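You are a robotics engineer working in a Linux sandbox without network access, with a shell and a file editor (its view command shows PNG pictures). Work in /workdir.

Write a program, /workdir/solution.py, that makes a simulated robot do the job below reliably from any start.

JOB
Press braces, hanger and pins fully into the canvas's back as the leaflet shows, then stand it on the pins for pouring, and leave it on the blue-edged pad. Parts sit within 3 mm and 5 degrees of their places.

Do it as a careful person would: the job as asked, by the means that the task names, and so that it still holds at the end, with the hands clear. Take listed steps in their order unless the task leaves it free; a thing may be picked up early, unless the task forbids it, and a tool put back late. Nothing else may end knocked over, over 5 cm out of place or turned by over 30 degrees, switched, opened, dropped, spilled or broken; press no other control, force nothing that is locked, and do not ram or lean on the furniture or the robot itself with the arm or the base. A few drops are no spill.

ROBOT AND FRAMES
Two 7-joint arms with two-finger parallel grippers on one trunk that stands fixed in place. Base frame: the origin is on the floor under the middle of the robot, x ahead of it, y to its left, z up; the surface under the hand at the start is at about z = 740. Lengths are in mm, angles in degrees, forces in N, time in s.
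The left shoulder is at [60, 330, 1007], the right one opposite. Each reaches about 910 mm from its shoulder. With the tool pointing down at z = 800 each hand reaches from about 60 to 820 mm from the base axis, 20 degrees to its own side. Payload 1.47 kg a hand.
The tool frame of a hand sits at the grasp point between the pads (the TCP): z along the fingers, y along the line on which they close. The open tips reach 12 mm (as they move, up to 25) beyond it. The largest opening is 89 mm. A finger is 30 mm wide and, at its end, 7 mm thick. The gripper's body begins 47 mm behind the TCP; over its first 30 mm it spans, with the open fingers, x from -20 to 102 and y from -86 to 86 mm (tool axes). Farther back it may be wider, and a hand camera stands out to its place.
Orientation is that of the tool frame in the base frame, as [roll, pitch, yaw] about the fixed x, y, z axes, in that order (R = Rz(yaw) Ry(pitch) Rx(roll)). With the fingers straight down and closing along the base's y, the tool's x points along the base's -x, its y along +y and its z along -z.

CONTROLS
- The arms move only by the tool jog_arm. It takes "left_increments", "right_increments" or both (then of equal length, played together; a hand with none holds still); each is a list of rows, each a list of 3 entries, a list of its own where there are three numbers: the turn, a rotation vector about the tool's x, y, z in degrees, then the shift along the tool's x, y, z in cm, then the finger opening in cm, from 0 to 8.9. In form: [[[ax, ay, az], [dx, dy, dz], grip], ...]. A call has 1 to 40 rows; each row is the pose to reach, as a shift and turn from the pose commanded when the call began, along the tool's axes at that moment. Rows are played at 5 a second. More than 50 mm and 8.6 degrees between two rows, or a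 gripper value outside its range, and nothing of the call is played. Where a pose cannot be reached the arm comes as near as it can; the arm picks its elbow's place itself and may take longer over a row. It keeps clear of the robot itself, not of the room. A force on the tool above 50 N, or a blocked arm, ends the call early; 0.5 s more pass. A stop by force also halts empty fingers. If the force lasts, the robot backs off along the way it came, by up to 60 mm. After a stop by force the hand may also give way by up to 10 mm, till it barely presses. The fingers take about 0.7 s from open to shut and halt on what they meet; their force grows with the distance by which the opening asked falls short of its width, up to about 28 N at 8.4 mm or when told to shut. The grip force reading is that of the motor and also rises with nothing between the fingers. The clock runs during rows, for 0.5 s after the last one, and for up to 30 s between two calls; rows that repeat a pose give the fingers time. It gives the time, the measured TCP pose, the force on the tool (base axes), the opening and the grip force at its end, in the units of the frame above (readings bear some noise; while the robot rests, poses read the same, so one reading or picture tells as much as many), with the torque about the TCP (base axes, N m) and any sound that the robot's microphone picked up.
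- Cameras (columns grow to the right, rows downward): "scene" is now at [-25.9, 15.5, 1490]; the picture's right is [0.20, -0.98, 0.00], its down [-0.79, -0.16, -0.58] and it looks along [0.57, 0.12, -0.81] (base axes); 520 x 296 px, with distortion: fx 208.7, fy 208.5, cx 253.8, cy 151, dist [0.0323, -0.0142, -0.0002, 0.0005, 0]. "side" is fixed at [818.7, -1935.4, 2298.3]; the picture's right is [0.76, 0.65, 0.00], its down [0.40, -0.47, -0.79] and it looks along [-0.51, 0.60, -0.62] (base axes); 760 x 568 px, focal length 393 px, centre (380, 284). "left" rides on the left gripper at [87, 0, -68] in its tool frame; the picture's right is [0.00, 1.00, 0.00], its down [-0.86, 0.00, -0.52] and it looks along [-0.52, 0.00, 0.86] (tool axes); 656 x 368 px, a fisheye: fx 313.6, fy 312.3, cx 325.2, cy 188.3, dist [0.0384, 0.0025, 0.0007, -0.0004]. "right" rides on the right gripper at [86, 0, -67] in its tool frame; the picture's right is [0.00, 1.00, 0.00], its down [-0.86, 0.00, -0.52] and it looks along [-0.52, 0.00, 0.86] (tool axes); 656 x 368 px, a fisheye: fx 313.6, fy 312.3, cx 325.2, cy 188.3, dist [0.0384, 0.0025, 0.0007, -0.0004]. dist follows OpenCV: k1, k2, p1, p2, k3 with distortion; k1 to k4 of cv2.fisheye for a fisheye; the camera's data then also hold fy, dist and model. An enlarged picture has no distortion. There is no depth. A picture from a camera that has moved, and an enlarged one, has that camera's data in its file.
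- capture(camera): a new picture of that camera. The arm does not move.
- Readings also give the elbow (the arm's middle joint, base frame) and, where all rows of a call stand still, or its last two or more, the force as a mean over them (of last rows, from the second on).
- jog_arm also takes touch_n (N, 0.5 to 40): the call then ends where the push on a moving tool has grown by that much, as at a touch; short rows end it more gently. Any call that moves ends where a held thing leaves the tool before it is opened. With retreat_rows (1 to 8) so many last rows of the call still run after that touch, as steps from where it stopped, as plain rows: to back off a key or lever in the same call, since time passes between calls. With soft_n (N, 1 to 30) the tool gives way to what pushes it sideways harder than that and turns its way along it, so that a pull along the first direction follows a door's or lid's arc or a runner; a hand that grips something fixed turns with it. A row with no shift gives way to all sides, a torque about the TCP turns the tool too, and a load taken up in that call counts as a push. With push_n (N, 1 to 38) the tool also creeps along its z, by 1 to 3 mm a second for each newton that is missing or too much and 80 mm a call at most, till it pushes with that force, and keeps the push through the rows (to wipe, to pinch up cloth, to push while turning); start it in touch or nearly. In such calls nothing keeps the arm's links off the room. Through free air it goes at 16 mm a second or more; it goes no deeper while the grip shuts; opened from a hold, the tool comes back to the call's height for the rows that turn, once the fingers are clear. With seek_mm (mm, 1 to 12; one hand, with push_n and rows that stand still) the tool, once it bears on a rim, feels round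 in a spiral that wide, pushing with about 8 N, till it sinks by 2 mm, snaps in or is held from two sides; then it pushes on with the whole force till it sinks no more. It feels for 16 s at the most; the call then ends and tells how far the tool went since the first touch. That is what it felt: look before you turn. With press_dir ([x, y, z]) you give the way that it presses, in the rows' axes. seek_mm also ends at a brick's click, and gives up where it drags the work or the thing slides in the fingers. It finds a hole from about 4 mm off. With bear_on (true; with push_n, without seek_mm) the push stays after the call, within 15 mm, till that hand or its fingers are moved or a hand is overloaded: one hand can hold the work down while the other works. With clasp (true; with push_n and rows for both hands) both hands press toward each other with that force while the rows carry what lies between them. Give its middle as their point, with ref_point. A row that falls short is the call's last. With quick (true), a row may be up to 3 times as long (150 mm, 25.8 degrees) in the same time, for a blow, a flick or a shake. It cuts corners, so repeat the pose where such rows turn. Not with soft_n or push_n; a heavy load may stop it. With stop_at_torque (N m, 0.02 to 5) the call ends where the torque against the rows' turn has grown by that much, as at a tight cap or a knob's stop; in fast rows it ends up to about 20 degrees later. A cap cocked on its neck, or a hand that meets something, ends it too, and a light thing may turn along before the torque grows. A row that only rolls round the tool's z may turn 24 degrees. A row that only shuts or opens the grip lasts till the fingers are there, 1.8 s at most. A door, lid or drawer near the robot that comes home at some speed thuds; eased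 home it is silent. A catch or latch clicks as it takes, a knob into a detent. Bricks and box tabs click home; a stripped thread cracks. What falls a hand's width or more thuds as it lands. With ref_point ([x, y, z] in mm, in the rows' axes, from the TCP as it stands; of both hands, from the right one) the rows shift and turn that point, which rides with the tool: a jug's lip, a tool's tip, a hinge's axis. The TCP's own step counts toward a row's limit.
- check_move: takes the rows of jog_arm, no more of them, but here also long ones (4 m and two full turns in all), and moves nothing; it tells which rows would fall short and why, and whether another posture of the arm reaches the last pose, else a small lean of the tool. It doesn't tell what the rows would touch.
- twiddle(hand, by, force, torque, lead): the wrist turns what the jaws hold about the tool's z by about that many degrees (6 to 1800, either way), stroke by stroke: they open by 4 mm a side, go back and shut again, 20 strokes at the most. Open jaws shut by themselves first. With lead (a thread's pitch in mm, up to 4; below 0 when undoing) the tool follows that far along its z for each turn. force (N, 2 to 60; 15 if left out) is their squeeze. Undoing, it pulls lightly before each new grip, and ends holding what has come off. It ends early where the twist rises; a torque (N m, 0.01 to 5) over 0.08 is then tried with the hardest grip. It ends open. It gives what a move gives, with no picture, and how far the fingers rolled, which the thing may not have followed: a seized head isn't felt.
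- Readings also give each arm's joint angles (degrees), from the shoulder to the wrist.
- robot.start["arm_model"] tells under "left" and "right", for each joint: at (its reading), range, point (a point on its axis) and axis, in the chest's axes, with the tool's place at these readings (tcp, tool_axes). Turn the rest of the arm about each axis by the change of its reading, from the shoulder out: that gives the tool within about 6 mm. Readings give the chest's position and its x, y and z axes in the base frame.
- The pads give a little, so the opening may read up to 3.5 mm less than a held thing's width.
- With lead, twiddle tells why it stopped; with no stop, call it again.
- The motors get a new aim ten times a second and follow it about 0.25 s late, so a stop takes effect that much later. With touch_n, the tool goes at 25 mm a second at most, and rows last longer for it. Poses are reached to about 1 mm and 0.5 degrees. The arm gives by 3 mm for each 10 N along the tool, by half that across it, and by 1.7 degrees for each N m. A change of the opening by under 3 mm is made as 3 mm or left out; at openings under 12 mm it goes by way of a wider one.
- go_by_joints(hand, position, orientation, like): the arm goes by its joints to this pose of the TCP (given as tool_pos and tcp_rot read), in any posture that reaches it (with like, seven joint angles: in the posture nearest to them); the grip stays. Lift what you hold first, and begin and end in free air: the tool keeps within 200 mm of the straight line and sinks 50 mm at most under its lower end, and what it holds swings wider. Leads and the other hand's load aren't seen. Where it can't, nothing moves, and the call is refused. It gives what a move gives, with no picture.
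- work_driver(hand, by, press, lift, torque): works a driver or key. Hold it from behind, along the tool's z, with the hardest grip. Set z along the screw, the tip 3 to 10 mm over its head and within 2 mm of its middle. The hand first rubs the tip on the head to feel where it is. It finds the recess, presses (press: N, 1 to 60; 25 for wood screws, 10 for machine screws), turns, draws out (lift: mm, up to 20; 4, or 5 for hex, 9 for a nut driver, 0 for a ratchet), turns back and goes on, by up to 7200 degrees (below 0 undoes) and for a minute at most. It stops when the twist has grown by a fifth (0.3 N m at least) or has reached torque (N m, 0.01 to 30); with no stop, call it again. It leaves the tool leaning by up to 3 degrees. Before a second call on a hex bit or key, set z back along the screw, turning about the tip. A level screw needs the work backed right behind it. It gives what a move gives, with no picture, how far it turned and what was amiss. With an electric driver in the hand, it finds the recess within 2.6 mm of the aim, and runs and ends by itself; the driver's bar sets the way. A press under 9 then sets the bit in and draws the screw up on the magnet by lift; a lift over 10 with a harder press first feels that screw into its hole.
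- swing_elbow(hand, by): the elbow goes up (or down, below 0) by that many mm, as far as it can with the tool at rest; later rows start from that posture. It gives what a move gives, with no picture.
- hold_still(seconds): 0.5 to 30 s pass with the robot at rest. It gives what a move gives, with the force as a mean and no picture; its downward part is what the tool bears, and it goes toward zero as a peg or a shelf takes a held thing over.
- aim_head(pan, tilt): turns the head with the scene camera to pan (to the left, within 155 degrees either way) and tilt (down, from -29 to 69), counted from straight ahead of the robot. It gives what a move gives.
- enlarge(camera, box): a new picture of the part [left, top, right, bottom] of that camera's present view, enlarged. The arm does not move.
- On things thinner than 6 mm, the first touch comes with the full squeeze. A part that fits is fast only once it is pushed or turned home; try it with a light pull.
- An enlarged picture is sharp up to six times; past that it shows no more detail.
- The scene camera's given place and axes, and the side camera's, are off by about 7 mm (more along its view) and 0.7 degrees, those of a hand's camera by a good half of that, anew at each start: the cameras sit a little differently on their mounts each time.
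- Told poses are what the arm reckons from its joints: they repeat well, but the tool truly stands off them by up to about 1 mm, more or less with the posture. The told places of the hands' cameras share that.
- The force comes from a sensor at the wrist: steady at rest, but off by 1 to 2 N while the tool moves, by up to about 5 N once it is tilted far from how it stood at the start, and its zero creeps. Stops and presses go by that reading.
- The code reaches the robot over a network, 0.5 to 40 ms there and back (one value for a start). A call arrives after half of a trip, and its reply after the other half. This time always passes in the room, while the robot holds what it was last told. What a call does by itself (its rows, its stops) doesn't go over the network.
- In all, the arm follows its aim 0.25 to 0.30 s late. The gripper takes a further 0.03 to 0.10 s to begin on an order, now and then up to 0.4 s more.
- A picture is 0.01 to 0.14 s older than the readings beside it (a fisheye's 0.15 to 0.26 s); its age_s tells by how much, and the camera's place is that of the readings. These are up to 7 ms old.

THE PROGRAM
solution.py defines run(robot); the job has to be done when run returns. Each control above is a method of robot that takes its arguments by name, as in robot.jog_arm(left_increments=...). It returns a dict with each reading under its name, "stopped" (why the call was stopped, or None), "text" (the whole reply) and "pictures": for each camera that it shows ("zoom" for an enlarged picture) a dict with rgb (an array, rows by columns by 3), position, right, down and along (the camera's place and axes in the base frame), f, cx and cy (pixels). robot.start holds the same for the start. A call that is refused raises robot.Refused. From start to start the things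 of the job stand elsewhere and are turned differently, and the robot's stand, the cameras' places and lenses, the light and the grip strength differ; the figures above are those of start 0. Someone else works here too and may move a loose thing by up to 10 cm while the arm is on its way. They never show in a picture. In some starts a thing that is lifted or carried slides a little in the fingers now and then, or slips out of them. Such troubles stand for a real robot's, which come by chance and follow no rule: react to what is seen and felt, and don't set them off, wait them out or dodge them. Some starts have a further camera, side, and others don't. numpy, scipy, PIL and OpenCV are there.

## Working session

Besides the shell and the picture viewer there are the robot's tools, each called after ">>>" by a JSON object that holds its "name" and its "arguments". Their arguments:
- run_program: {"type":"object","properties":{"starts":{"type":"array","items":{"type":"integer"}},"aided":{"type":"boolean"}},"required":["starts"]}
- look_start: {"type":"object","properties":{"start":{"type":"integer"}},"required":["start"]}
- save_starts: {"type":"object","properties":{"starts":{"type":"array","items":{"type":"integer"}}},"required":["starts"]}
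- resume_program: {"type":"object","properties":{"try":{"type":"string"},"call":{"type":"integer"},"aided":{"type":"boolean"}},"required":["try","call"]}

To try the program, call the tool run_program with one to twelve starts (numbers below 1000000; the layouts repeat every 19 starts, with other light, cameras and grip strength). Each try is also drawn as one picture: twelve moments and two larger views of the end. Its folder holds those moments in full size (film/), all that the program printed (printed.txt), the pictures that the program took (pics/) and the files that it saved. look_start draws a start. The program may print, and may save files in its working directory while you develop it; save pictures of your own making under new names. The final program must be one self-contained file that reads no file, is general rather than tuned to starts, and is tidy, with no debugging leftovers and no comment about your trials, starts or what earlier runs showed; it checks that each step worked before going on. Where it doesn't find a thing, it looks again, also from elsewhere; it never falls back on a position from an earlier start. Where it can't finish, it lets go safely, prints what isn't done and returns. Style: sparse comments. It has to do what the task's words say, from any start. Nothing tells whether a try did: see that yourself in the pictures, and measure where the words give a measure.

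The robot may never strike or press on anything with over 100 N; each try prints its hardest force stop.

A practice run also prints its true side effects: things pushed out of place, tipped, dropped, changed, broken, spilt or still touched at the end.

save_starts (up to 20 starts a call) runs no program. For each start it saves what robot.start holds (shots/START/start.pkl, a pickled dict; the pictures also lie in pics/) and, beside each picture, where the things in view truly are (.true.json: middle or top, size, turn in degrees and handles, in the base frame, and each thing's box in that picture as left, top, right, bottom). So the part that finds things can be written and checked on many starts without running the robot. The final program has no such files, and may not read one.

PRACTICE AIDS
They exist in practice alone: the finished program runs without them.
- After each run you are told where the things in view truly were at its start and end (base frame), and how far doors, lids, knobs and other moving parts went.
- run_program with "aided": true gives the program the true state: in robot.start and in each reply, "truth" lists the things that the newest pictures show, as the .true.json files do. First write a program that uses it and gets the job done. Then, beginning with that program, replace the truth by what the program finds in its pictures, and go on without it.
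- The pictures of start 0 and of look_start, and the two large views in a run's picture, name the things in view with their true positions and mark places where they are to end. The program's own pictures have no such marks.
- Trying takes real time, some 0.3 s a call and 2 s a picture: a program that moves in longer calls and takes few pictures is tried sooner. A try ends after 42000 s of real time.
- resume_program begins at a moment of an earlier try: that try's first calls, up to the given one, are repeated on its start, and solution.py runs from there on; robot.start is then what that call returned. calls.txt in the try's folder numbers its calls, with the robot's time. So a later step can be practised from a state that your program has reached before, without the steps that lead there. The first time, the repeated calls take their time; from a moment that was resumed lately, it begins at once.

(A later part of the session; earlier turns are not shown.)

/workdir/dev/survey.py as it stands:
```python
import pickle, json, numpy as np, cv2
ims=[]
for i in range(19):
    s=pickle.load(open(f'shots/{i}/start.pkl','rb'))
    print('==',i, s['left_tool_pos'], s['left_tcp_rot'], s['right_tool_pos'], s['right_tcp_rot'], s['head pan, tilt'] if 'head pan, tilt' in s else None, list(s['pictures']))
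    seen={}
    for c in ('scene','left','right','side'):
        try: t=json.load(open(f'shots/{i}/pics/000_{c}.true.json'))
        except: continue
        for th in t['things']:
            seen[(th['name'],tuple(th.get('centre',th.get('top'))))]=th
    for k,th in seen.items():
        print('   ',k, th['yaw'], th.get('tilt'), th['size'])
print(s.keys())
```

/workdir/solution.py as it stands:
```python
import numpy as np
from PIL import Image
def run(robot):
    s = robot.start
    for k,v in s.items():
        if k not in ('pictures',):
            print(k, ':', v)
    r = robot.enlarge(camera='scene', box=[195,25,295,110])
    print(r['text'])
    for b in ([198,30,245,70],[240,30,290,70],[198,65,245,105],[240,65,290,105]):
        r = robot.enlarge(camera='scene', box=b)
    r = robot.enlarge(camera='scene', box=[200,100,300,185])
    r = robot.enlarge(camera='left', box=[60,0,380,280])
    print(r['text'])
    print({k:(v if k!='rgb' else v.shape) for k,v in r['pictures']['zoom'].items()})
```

View /workdir/dev/scene_a.png

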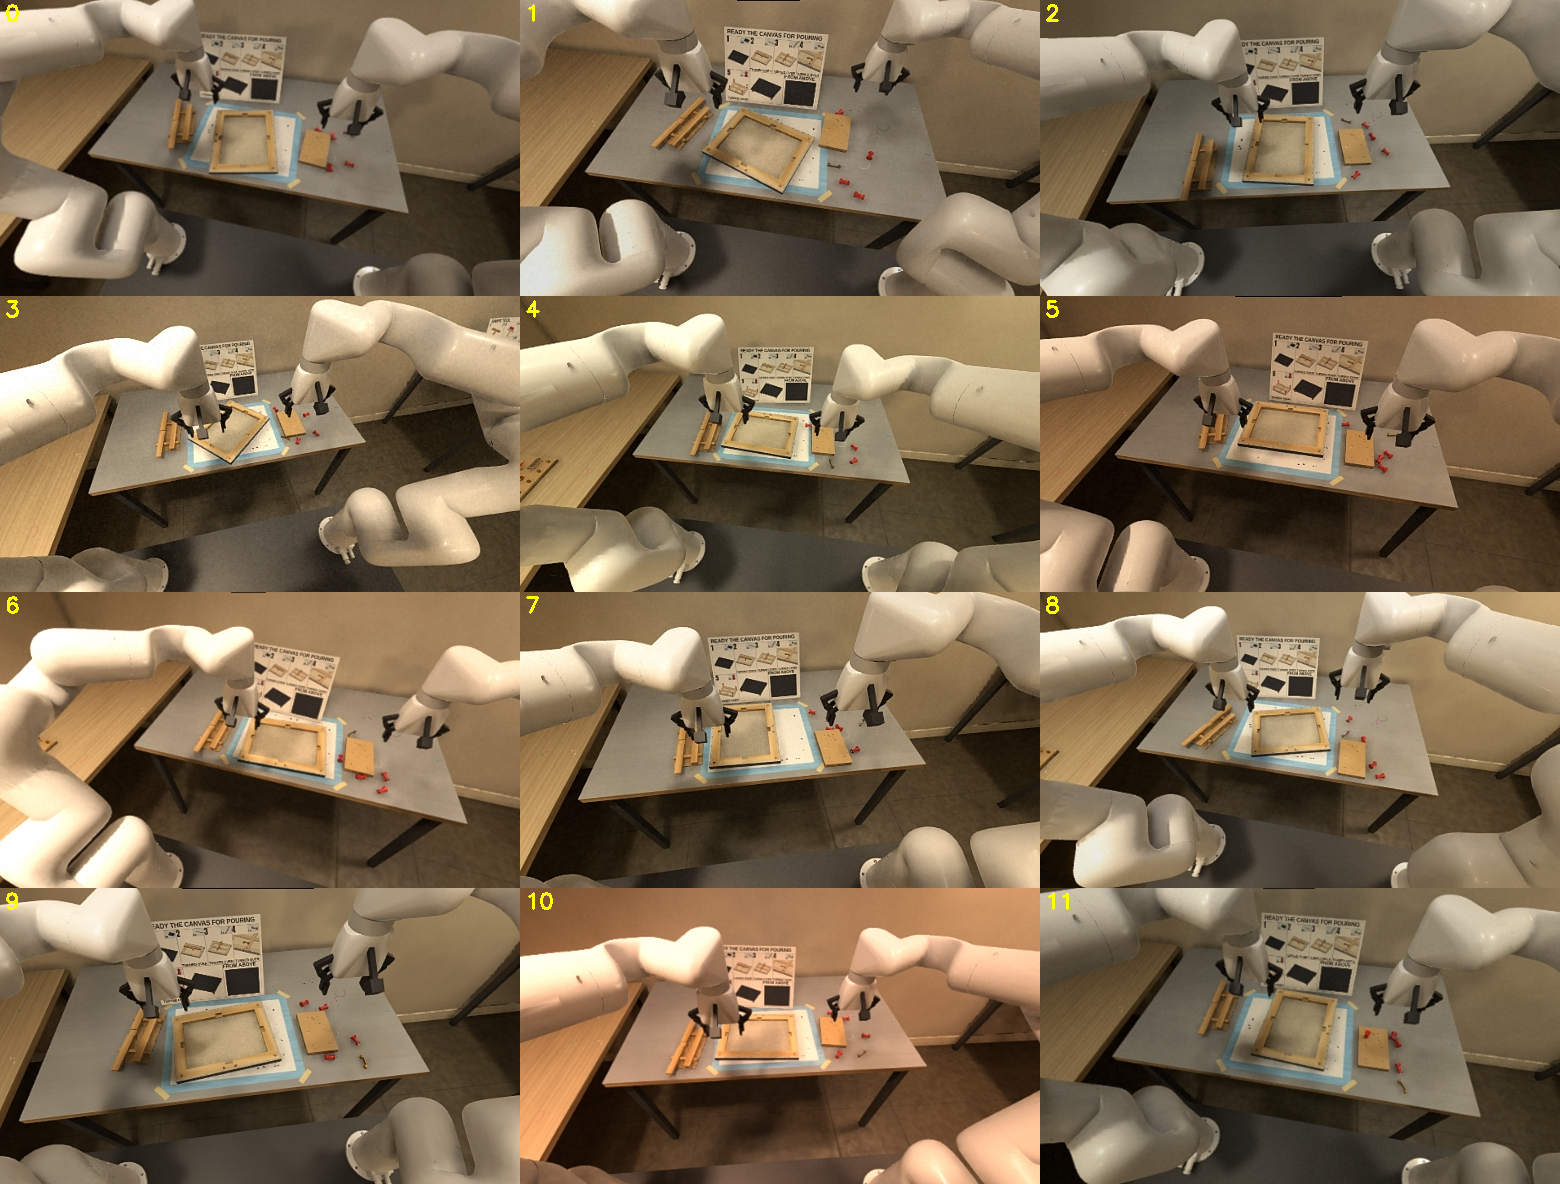

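View /workdir/dev/right_a.png

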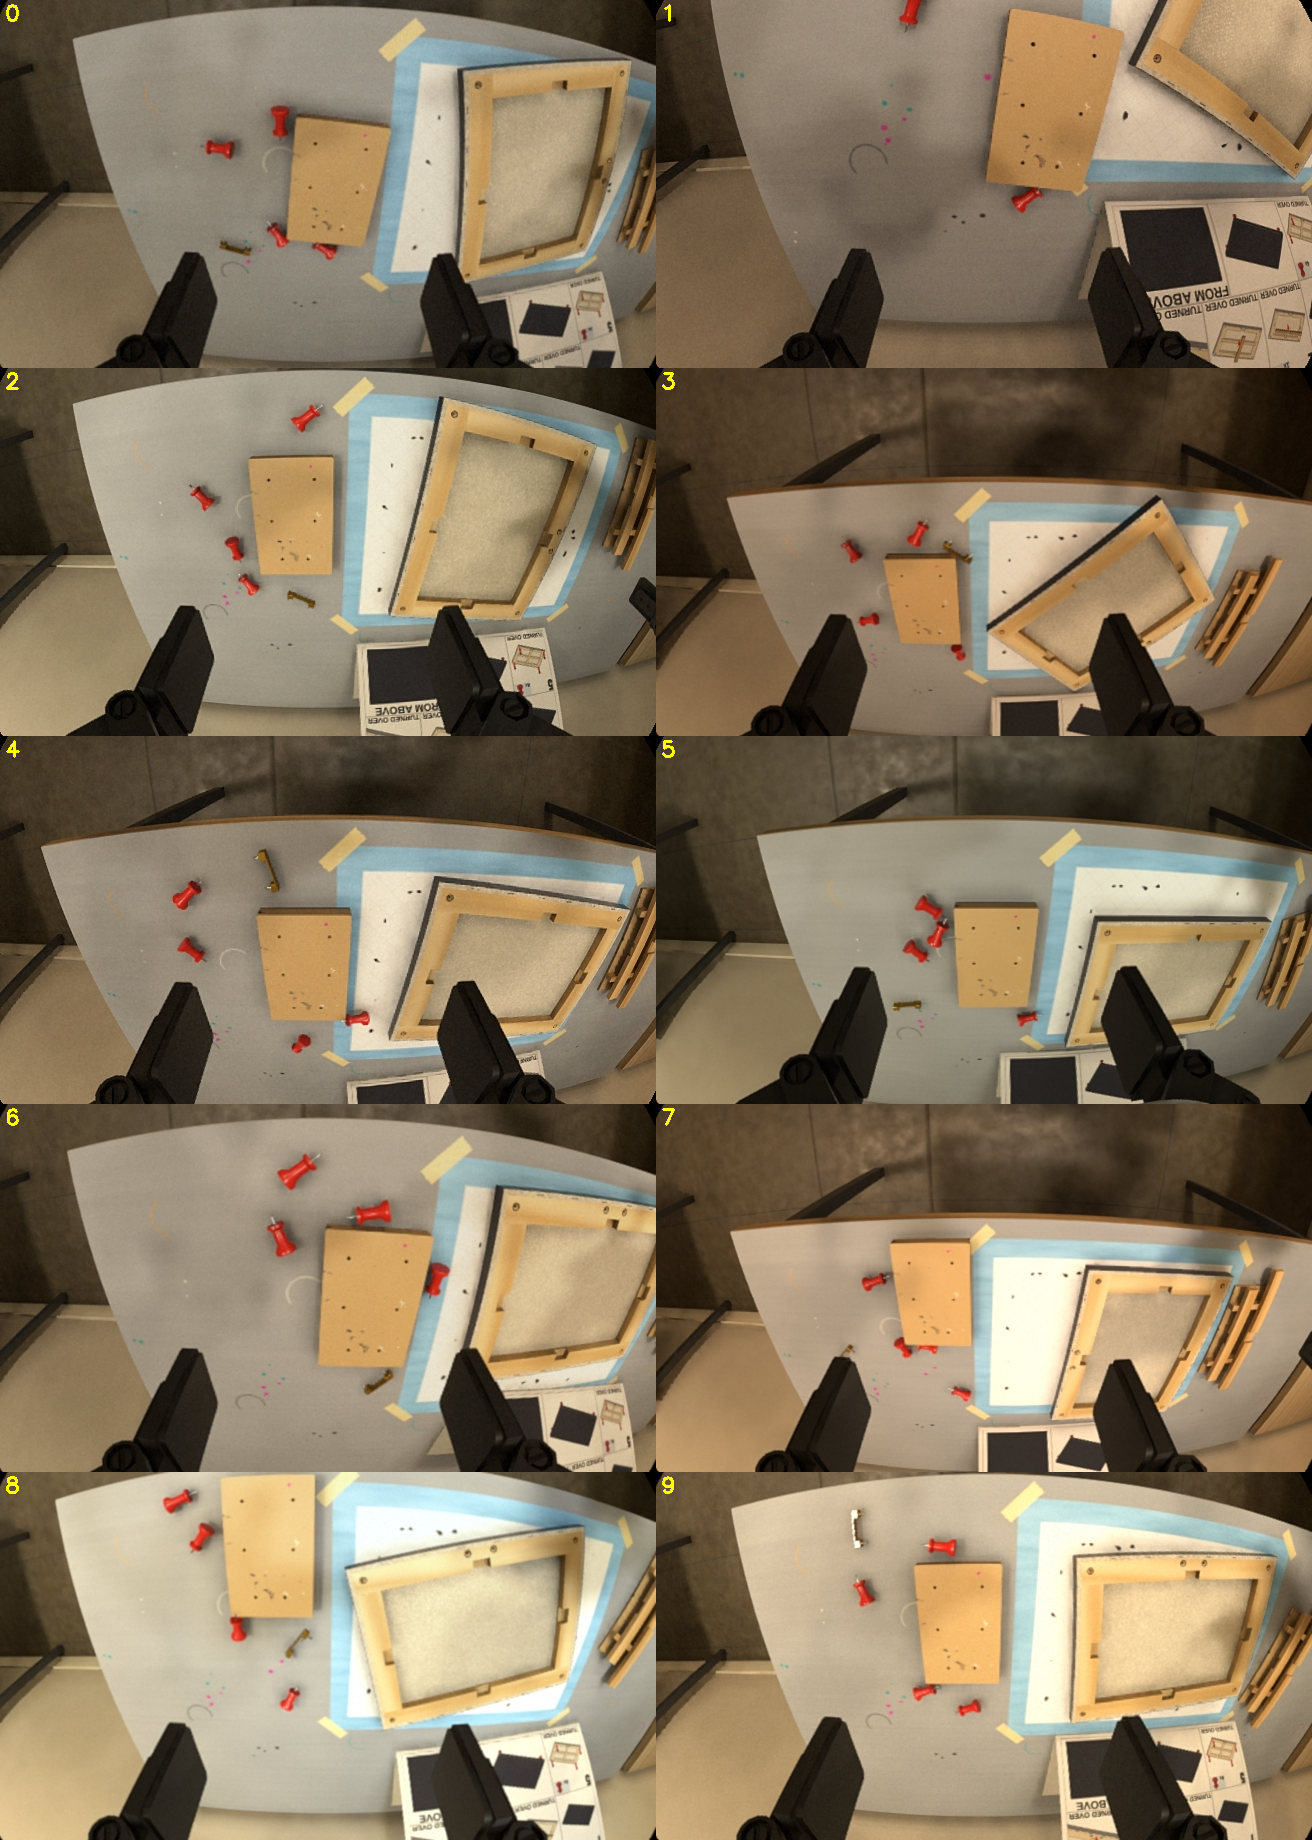

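View /workdir/dev/right_b.png

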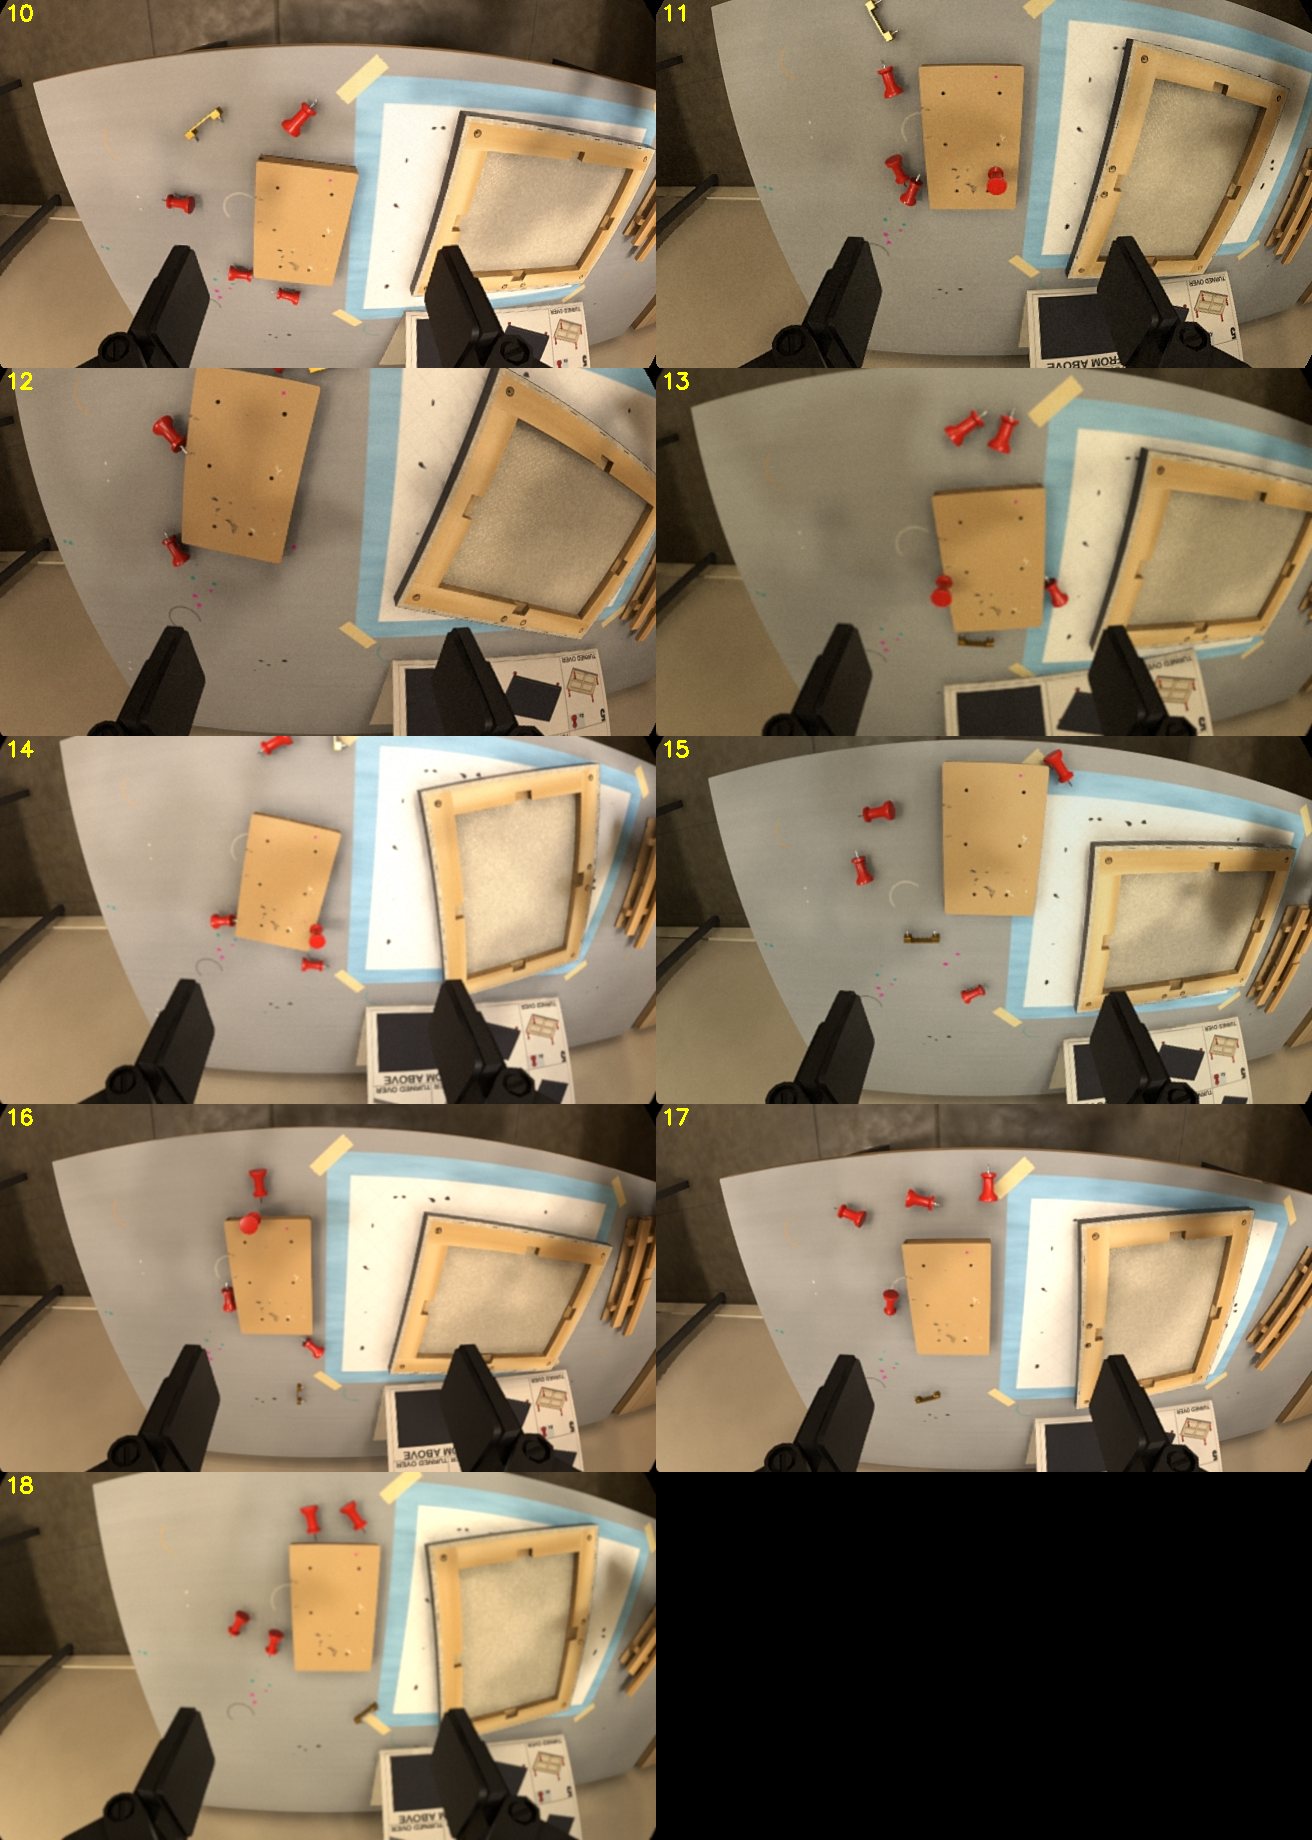

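```bash
cd /workdir; cat > dev/lib0.py <<'EOF'
import numpy as np, cv2
from scipy.spatial.transform import Rotation as Rot
def rpy(a): return Rot.from_euler('xyz', a, degrees=True).as_matrix()
def rz(a): return rpy([0,0,a])
def ry(a): return rpy([0,a,0])
def rx(a): return rpy([a,0,0])
DOWN = np.diag([-1.,1,-1])
class Arm:
    def __init__(s, robot, side):
        s.robot=robot; s.side=side; s.upd(robot.start); s.cp=s.p.copy(); s.cR=s.R.copy(); s.g=s.gap
    def upd(s,r):
        s.r=r; s.p=np.array(r[s.side+'_tool_pos']); s.R=rpy(r[s.side+'_tcp_rot']); s.gap=r[s.side+'_finger_gap']; s.F=np.array(r[s.side+'_force'])
    def rows(s,p,R,g=None,v=40,w=8,hold=0):
        g=s.g if g is None else g
        d=s.cR.T@(np.array(p,float)-s.cp); rv=Rot.from_matrix(s.cR.T@R).as_rotvec(degrees=True)
        n=max(1,int(np.ceil(max(np.linalg.norm(d)/v,np.linalg.norm(rv)/w))))
        rows=[[list(map(float,rv*k/n)),list(map(float,d*k/n/10)),g/10] for k in range(1,n+1)]
        return rows+[rows[-1]]*hold
    def go(s,p,R=None,g=None,v=40,w=8,hold=0,**kw):
        R=s.cR if R is None else R
        rows=s.rows(p,R,g,v,w,hold)
        r=s.robot.jog_arm(**{s.side+'_increments':rows},**kw); s.upd(r)
        if g is not None: s.g=g
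        s.cp=np.array(p,float); s.cR=R
        if r['stopped']: s.cp=s.p.copy(); s.cR=s.R.copy()
        print(s.side,'go',np.round(p,1),'->',s.p,'rot err',np.round(Rot.from_matrix(R.T@s.R).as_rotvec(degrees=True),2),'F',s.F,'gap',s.gap,r['stopped'],'t',r['clock'])
        return r
CAM=np.array([86.5,0,-67.5])
def view_pose(target,dist,yaw=0,tilt=0):
    """tool pose whose camera looks at target; tilt 0 = straight down"""
    R=rz(yaw)@ry(-tilt+31.06)@DOWN
    al=R@np.array([-.516,0,.8566])
    return np.array(target)-al*dist-R@CAM,R
EOF
cat dev/lib0.py > solution.py; cat >> solution.py <<'EOF'
def run(robot):
    L=Arm(robot,'left'); R=Arm(robot,'right')
    for b in ([205,25,255,65],[235,25,285,70],[262,28,312,72],[200,62,250,105],[245,65,305,112]):
        r = robot.enlarge(camera='scene', box=b)
    p,Q=view_pose([821,145,873],300,0,60)
    r=L.go(p,Q)
    print(r['text']); print(r.keys(), r['pictures'].keys())
    r=robot.capture(camera='left'); print(r['text'])
    for b in ([100,0,330,190],[330,0,560,190],[100,150,330,340],[330,150,560,340]):
        r = robot.enlarge(camera='left', box=b)
    p,Q=view_pose([545,475,765],260,0,0)
    r=L.go(p,Q)
    r = robot.enlarge(camera='left', box=[144,0,512,368])
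    p,Q=view_pose([490,149,758],300,0,0)
    r=L.go(p,Q)
    r = robot.enlarge(camera='left', box=[100,0,556,368])
    p,Q=view_pose([444,-145,746],200,0,0)
    r=R.go(p,Q)
    r = robot.enlarge(camera='right', box=[270,133,380,243])
    p,Q=view_pose([511,-283,750],200,0,0)
    r=R.go(p,Q)
    r = robot.enlarge(camera='right', box=[270,133,380,243])
    p,Q=view_pose([606,-149,760],220,0,0)
    r=R.go(p,Q)
    r = robot.enlarge(camera='right', box=[170,33,480,343])
    p,Q=view_pose([444,-145,746],200,0,30)
    r=R.go(p,Q)
    r = robot.enlarge(camera='right', box=[270,133,380,243])
EOF
```

```text
(no output)
```

>>> {"name": "run_program", "arguments": {"starts": [1], "aided": true}}

```text
start 1: the program ran to its end; ended at 16 s after 23 calls; force stops 0; side effects: none; picture: runs/003_start1/film.png
truly, at the start (base frame, mm): blue-edged pad top [505.0, 120.0, 740.0], turned -90.0 degrees; pouring canvas middle [490.0, 149.0, 749.0], turned 69.0 degrees; long brace middle [554.0, 501.0, 765.0], turned -19.0 degrees; short brace middle [536.0, 448.0, 765.0], turned -109.0 degrees; sawtooth hanger middle [444.0, -145.0, 746.0], turned -94.0 degrees; red push pin middle [328.0, -235.0, 750.0], turned -178.0 degrees; red push pin middle [375.0, -187.0, 750.0], turned -22.0 degrees; red push pin middle [712.0, -161.0, 750.0], turned -145.0 degrees; red push pin middle [511.0, -283.0, 750.0], turned -94.0 degrees; pin block middle [606.0, -149.0, 750.0], turned -97.0 degrees; brace rest middle [545.0, 475.0, 750.0], turned -109.0 degrees; leaflet middle [821.0, 145.0, 873.0], turned -90.0 degrees
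truly, at the end (base frame, mm): blue-edged pad top [505.0, 120.0, 740.0], turned -90.0 degrees; pouring canvas middle [490.0, 149.0, 749.0], turned 69.0 degrees; long brace middle [554.0, 501.0, 765.0], turned -19.0 degrees; short brace middle [536.0, 448.0, 765.0], turned -109.0 degrees; sawtooth hanger middle [444.0, -145.0, 746.0], turned -94.0 degrees; red push pin middle [328.0, -235.0, 750.0], turned -178.0 degrees; red push pin middle [375.0, -187.0, 750.0], turned -22.0 degrees; red push pin middle [712.0, -161.0, 750.0], turned -145.0 degrees; pin block middle [606.0, -149.0, 750.0], turned -97.0 degrees; leaflet middle [821.0, 145.0, 873.0], turned -90.0 degrees; brace rest middle [545.0, 475.0, 750.0], turned -109.0 degrees
left go [ 669.5  145.  1005.8] -> [ 670.2  145.8 1005.7] rot err [-0.2   0.44  0.  ] F [0.1 0.2 0.1] gap 88.9 None t 2.5
clock: 2.5
left_tool_pos: [670.2, 145.8, 1005.7]
left_tcp_rot: [179.8, 28.5, 180.0]
left_force: [0.1, 0.2, 0.1]
left_torque: [-0.04, 0.01, -0.01]
left_finger_gap: 88.9
left_gripper_force: 0.2
left_joint angles: [51.3, 16.0, -35.6, 104.4, 0.1, 35.4, -161.0]
left_elbow: [160.0, 254.0, 1277.0]
right_tool_pos: [611.5, -216.3, 980.0]
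right_tcp_rot: [180.0, 0.1, -180.0]
right_force: [0.1, -0.2, 0.3]
right_torque: [0.04, 0.01, 0.0]
right_finger_gap: 88.9
right_gripper_force: 0.0
right_joint angles: [-28.5, 24.6, 49.5, 91.8, -19.3, 72.5, -155.7]
right_elbow: [213.0, -367.9, 1258.9]
left joints allow a turn about the tool's z of: [20.0, -360.0]
chest position: [0.0, 0.2, 1007.0]
chest axes: [[1.0, 0.0, 0.0], [0.0, 1.0, -0.0001], [0.0, 0.0001, 1.0]]
head pan, tilt: [9.5, 55.5]
dict_keys(['stopped', 'text', 'clock', 'left_tool_pos', 'left_tcp_rot', 'left_force', 'left_torque', 'left_finger_gap', 'left_gripper_force', 'left_joint angles', 'left_elbow', 'right_tool_pos', 'right_tcp_rot', 'right_force', 'right_torque', 'right_finger_gap', 'right_gripper_force', 'right_joint angles', 'right_elbow', "left joints allow a turn about the tool's z of", 'chest position', 'chest axes', 'head pan, tilt', 'truth', 'pictures']) dict_keys([])
taken
left go [584.3 475.  922.6] -> [584.3 476.2 922.6] rot err [-0.1  -0.06 -0.  ] F [-0.5  0.7  0.1] gap 88.9 None t 5.0
left go [529.3 149.  955.6] -> [529.6 149.1 955.2] rot err [-0.25 -0.06 -0.09] F [0.4 0.4 0. ] gap 88.9 None t 7.4
right go [ 483.3 -145.   843.6] -> [ 482.6 -145.2  844. ] rot err [-0.   -0.16  0.17] F [ 0.1 -0.4  0.1] gap 88.9 None t 9.2
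right go [ 550.3 -283.   847.6] -> [ 550.3 -283.2  847.5] rot err [-0.1  -0.16 -0.  ] F [0.1 0.3 0.4] gap 88.9 None t 10.5
right go [ 645.3 -149.   877.6] -> [ 620.8 -181.6  870.7] rot err [-0.1  -0.06  0.17] F [-0.2  0.   0.1] gap 88.9 None t 12.7
right go [ 429.2 -145.   850.1] -> [ 405.7 -177.6  843.5] rot err [-0.    0.04  0.2 ] F [0.5 0.5 0.3] gap 88.9 None t 15.8
```

```bash
cd /workdir; ls runs/003_start1/pics | grep png | tr '\n' ' '; cat > dev/m.py <<'EOF'
import sys, cv2, numpy as np
out=sys.argv[1]; cols=int(sys.argv[2]); W=int(sys.argv[3]); ims=[]
for f in sys.argv[4:]:
    rot=f.endswith(':r'); f=f[:-2] if rot else f
    im=cv2.imread(f)
    if rot: im=im[::-1,::-1].copy()
    s=W/im.shape[1]; im=cv2.resize(im,None,fx=s,fy=s,interpolation=cv2.INTER_AREA if s<1 else cv2.INTER_CUBIC)
    cv2.putText(im,f.split('/')[-1][:-4],(3,14),0,0.45,(0,255,255),1); ims.append(im)
H=max(i.shape[0] for i in ims)
ims=[cv2.copyMakeBorder(i,0,H-i.shape[0],0,W-i.shape[1],0) for i in ims]
while len(ims)%cols: ims.append(np.zeros_like(ims[0]))
cv2.imwrite(out,np.vstack([np.hstack(ims[k:k+cols]) for k in range(0,len(ims),cols)]))
EOF
P=runs/003_start1/pics; python3 dev/m.py dev/a.png 2 656 $P/011_zoom.png:r $P/010_zoom.png:r $P/009_zoom.png:r $P/008_zoom.png:r
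```

```text
000_left.png 000_right.png 000_scene.png 000_side.png 001_zoom.png 002_zoom.png 003_zoom.png 004_zoom.png 005_zoom.png 007_left.png 008_zoom.png 009_zoom.png 010_zoom.png 011_zoom.png 014_zoom.png 016_zoom.png 018_zoom.png 021_zoom.png 023_zoom.png 026_zoom.png 
```

View /workdir/dev/a.png

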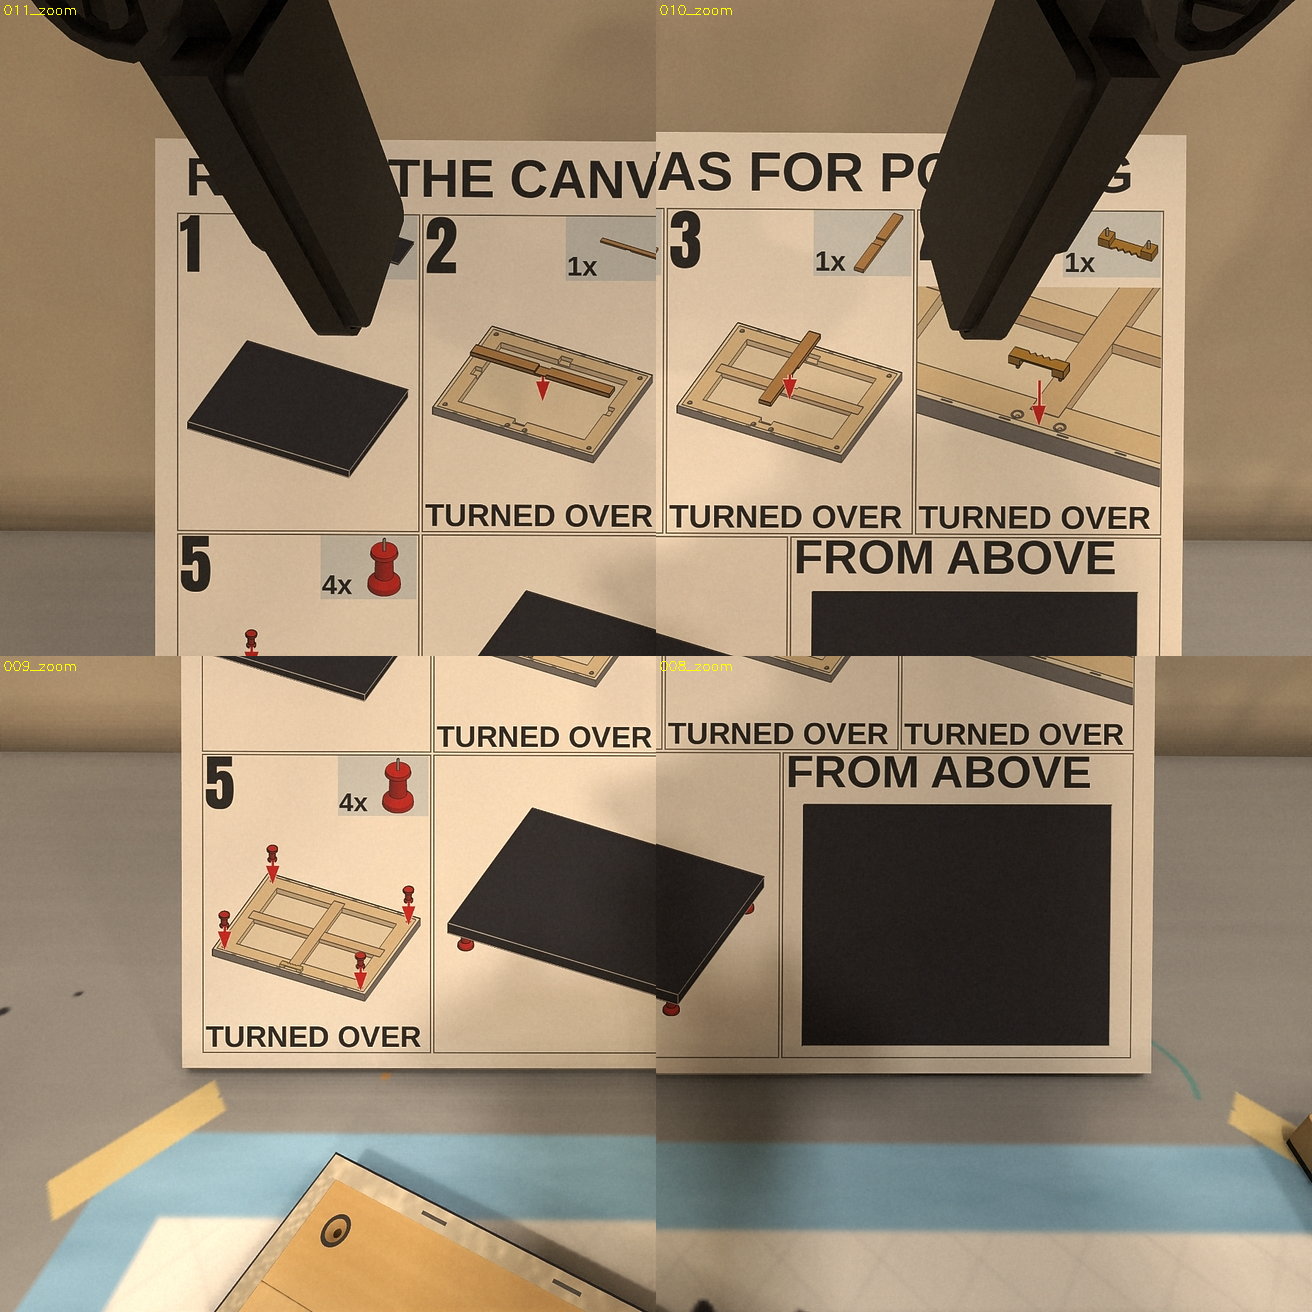

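```bash
cd /workdir; P=runs/003_start1/pics; python3 dev/m.py dev/a.png 3 600 $P/014_zoom.png $P/016_zoom.png $P/018_zoom.png $P/021_zoom.png $P/023_zoom.png $P/026_zoom.png; cat $P/018_zoom.json; cat runs/003_start1/calls.txt | head -30
```

```text
{"position": [443.0, -145.6, 947.4], "right": [0.0022, 1.0, -0.0018], "down": [1.0, -0.0021, 0.005], "along": [0.005, -0.0018, -1.0], "f": 1828.5, "cx": 329.1, "cy": 329.9, "age_s": 0.195}1 0.1 s enlarge
2 0.1 s enlarge
3 0.1 s enlarge
4 0.1 s enlarge
5 0.1 s enlarge
6 2.5 s jog_arm
7 2.5 s capture
8 2.5 s enlarge
9 2.5 s enlarge
10 2.5 s enlarge
11 2.6 s enlarge
12 5.0 s jog_arm
13 5.0 s enlarge
14 7.4 s jog_arm
15 7.4 s enlarge
16 9.2 s jog_arm
17 9.2 s enlarge
18 10.5 s jog_arm
19 10.5 s enlarge
20 12.7 s jog_arm
21 12.7 s enlarge
22 15.8 s jog_arm
23 15.8 s enlarge
```

View /workdir/dev/a.png

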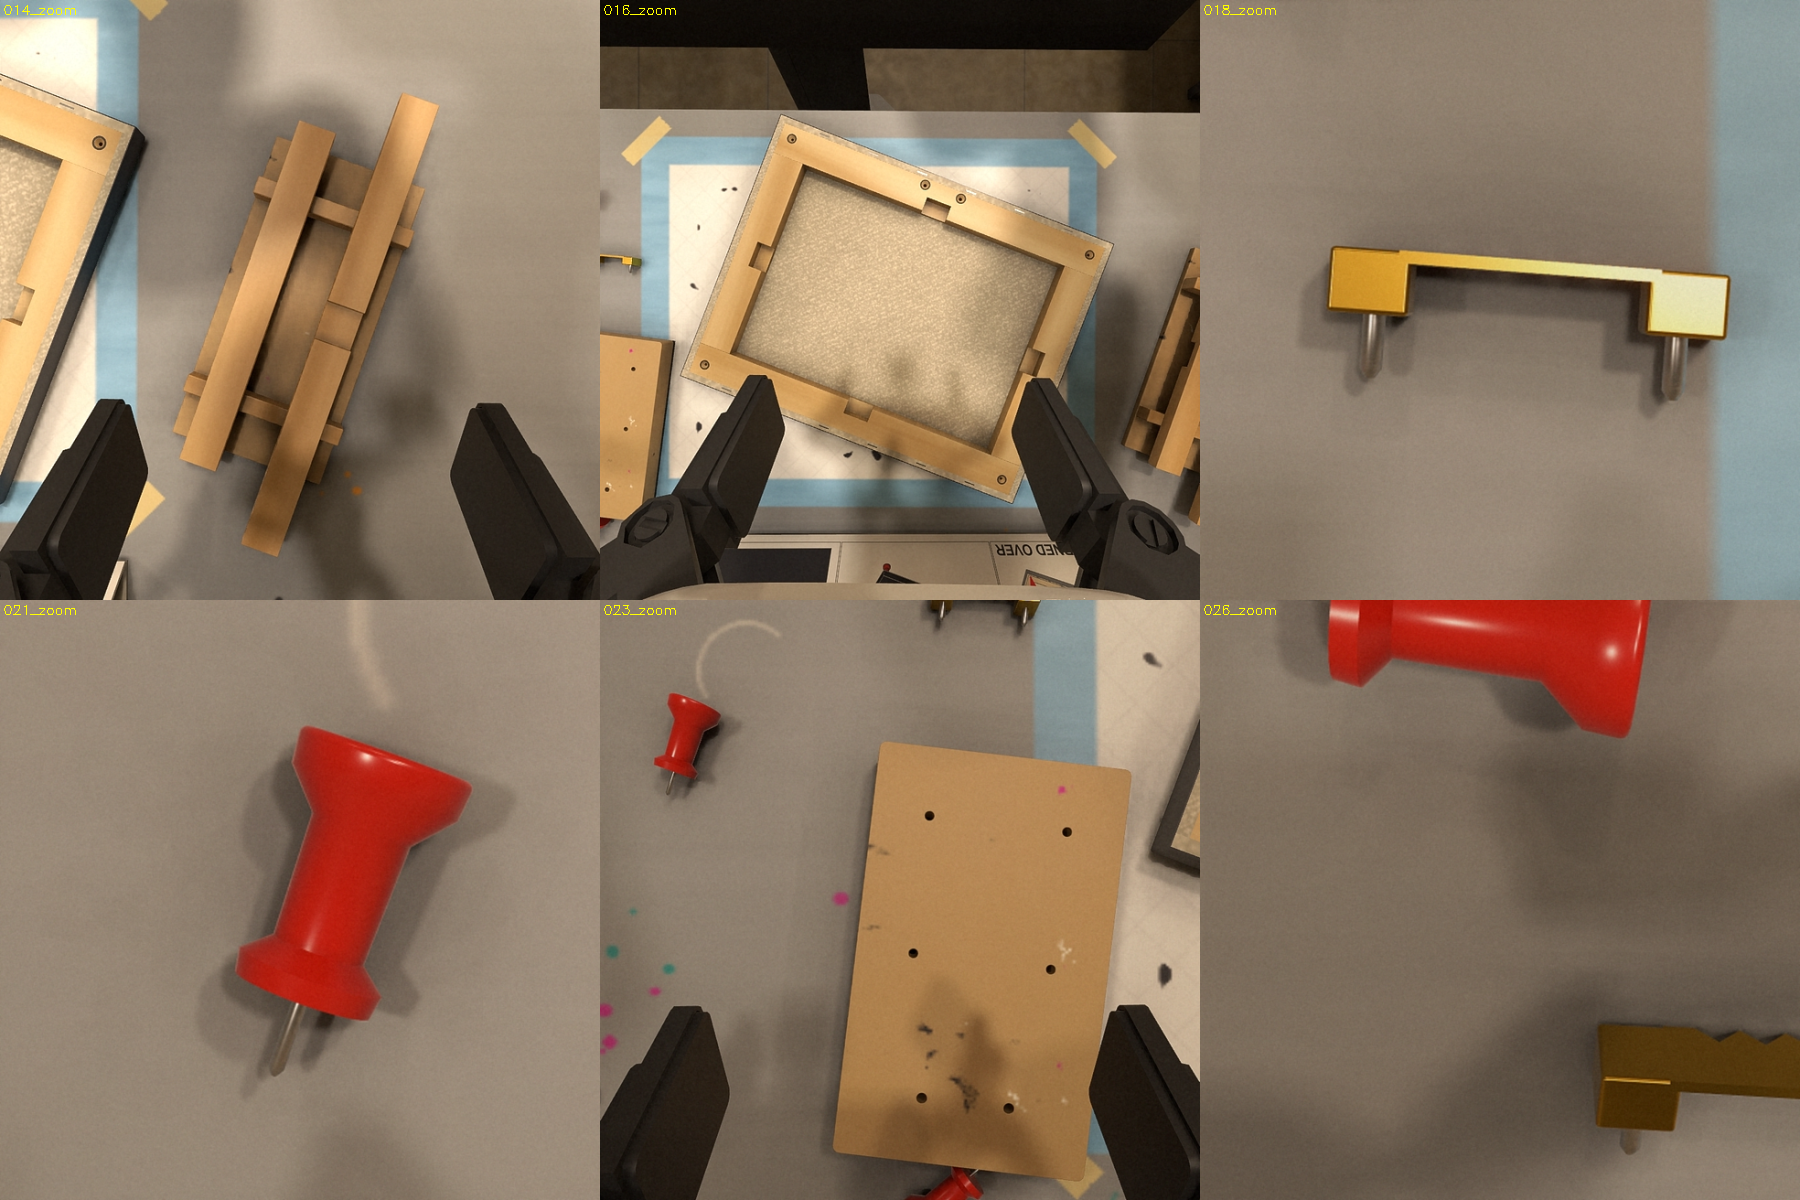

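```bash
cd /workdir
cat > dev/core0.py <<'EOF'
import numpy as np
import cv2
from scipy.spatial.transform import Rotation as Rot
from scipy.optimize import least_squares

def rpy(a): return Rot.from_euler('xyz', a, degrees=True).as_matrix()
def rz(a): return rpy([0,0,a])
def ry(a): return rpy([0,a,0])
def rx(a): return rpy([a,0,0])
def rotvec(R): return Rot.from_matrix(R).as_rotvec(degrees=True)
DOWN = np.diag([-1.,1,-1])
CAM=np.array([86.5,0,-67.5])
class Arm:
    def __init__(s, robot, side):
        s.robot=robot; s.side=side; s.upd(robot.start); s.g=min(s.gap,89)
    def upd(s,r):
        s.r=r; s.p=np.array(r[s.side+'_tool_pos']); s.R=rpy(r[s.side+'_tcp_rot']); s.gap=r[s.side+'_finger_gap']; s.F=np.array(r[s.side+'_force']); s.q=np.array(r[s.side+'_joint angles'])
    def rows(s,p,R,g=None,v=40,w=8,hold=0):
        g=s.g if g is None else g
        d=s.R.T@(np.array(p,float)-s.p); rv=rotvec(s.R.T@R)
        n=max(1,int(np.ceil(max(np.linalg.norm(d)/v,np.linalg.norm(rv)/w))))
        rows=[[list(map(float,rv*k/n)),list(map(float,d*k/n/10)),g/10] for k in range(1,n+1)]
        return rows+[rows[-1]]*hold
    def go(s,p,R=None,g=None,v=40,w=8,hold=0,quiet=False,**kw):
        R=s.R if R is None else R
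        rows=s.rows(p,R,g,v,w,hold)
        r=s.robot.jog_arm(**{s.side+'_increments':rows},**kw); s.upd(r)
        if g is not None: s.g=g
        if not quiet: print(s.side[0],np.round(p,1),'err',np.round(s.p-p,1),np.round(rotvec(R.T@s.R),1),'F',s.F,'gap',s.gap,r['stopped'],'q',np.round(s.q).astype(int))
        return r
def view_pose(target,dist,yaw=0,tilt=0):
    R=rz(yaw)@ry(-tilt+31.06)@DOWN
    al=R@np.array([-.516,0,.8566])
    return np.array(target)-al*dist-R@CAM,R
EOF
cat dev/core0.py > solution.py; cat >> solution.py <<'EOF'
def run(robot):
    L=Arm(robot,'left'); R=Arm(robot,'right')
    R.go([450,-350,1000])
    c=[490,149,758]
    for yaw,tilt,d in [(0,0,300),(-21,0,260),(-21,25,300),(-60,15,300),(-100,15,300),(-140,15,300),(-180,15,300),(-140,40,300),(-100,40,300),(-60,40,300),(-20,40,300),(0,20,400),(-90,10,400)]:
        p,Q=view_pose(c,d,yaw,tilt)
        r=L.go(p,Q,hold=2)
        r = robot.enlarge(camera='left', box=[110,0,540,368])
    # close views of details
    Rc=rz(69)
    for loc in [(160,121,0),(-160,121,0),(160,-121,0),(0,121,0),(0,-112,0),(148,0,0),(-148,0,0)]:
        t=np.array(c)+Rc@np.array(loc)
        p,Q=view_pose(t,170,-21,0)
        L.go(p,Q,hold=2)
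        robot.enlarge(camera='left', box=[265,128,385,248])
    p=L.p+[0.3,0,0]; L.go(p); p=L.p+[0,0.3,0]; L.go(p); p=L.p+[0,0,0.3]; L.go(p); p=L.p+[-0.3,0,0]; L.go(p)
    # look at the left gripper with the right camera
    L.go([500,100,880],DOWN,g=89)
    p,Q=view_pose([500,100,930],330,90,90)
    R.go(p,Q,hold=2); robot.enlarge(camera='right', box=[165,28,485,348])
    L.go([500,100,880],rz(-90)@DOWN,g=89,hold=2); robot.enlarge(camera='right', box=[165,28,485,348])
    L.go([500,100,880],rz(-90)@DOWN,g=25,hold=5); robot.enlarge(camera='right', box=[165,28,485,348])
    L.go([500,100,880],rz(-90)@DOWN,g=0,hold=5); robot.enlarge(camera='right', box=[165,28,485,348])
    robot.enlarge(camera='right', box=[265,78,385,198])
    L.go([500,100,880],DOWN,g=0,hold=2); robot.enlarge(camera='right', box=[265,78,385,198])
    print(robot.check_move(left_increments=[[[0,0,170],[0,0,0],0],[[0,0,-170],[-50,0,0],0]]))
EOF
```

```text
(no output)
```

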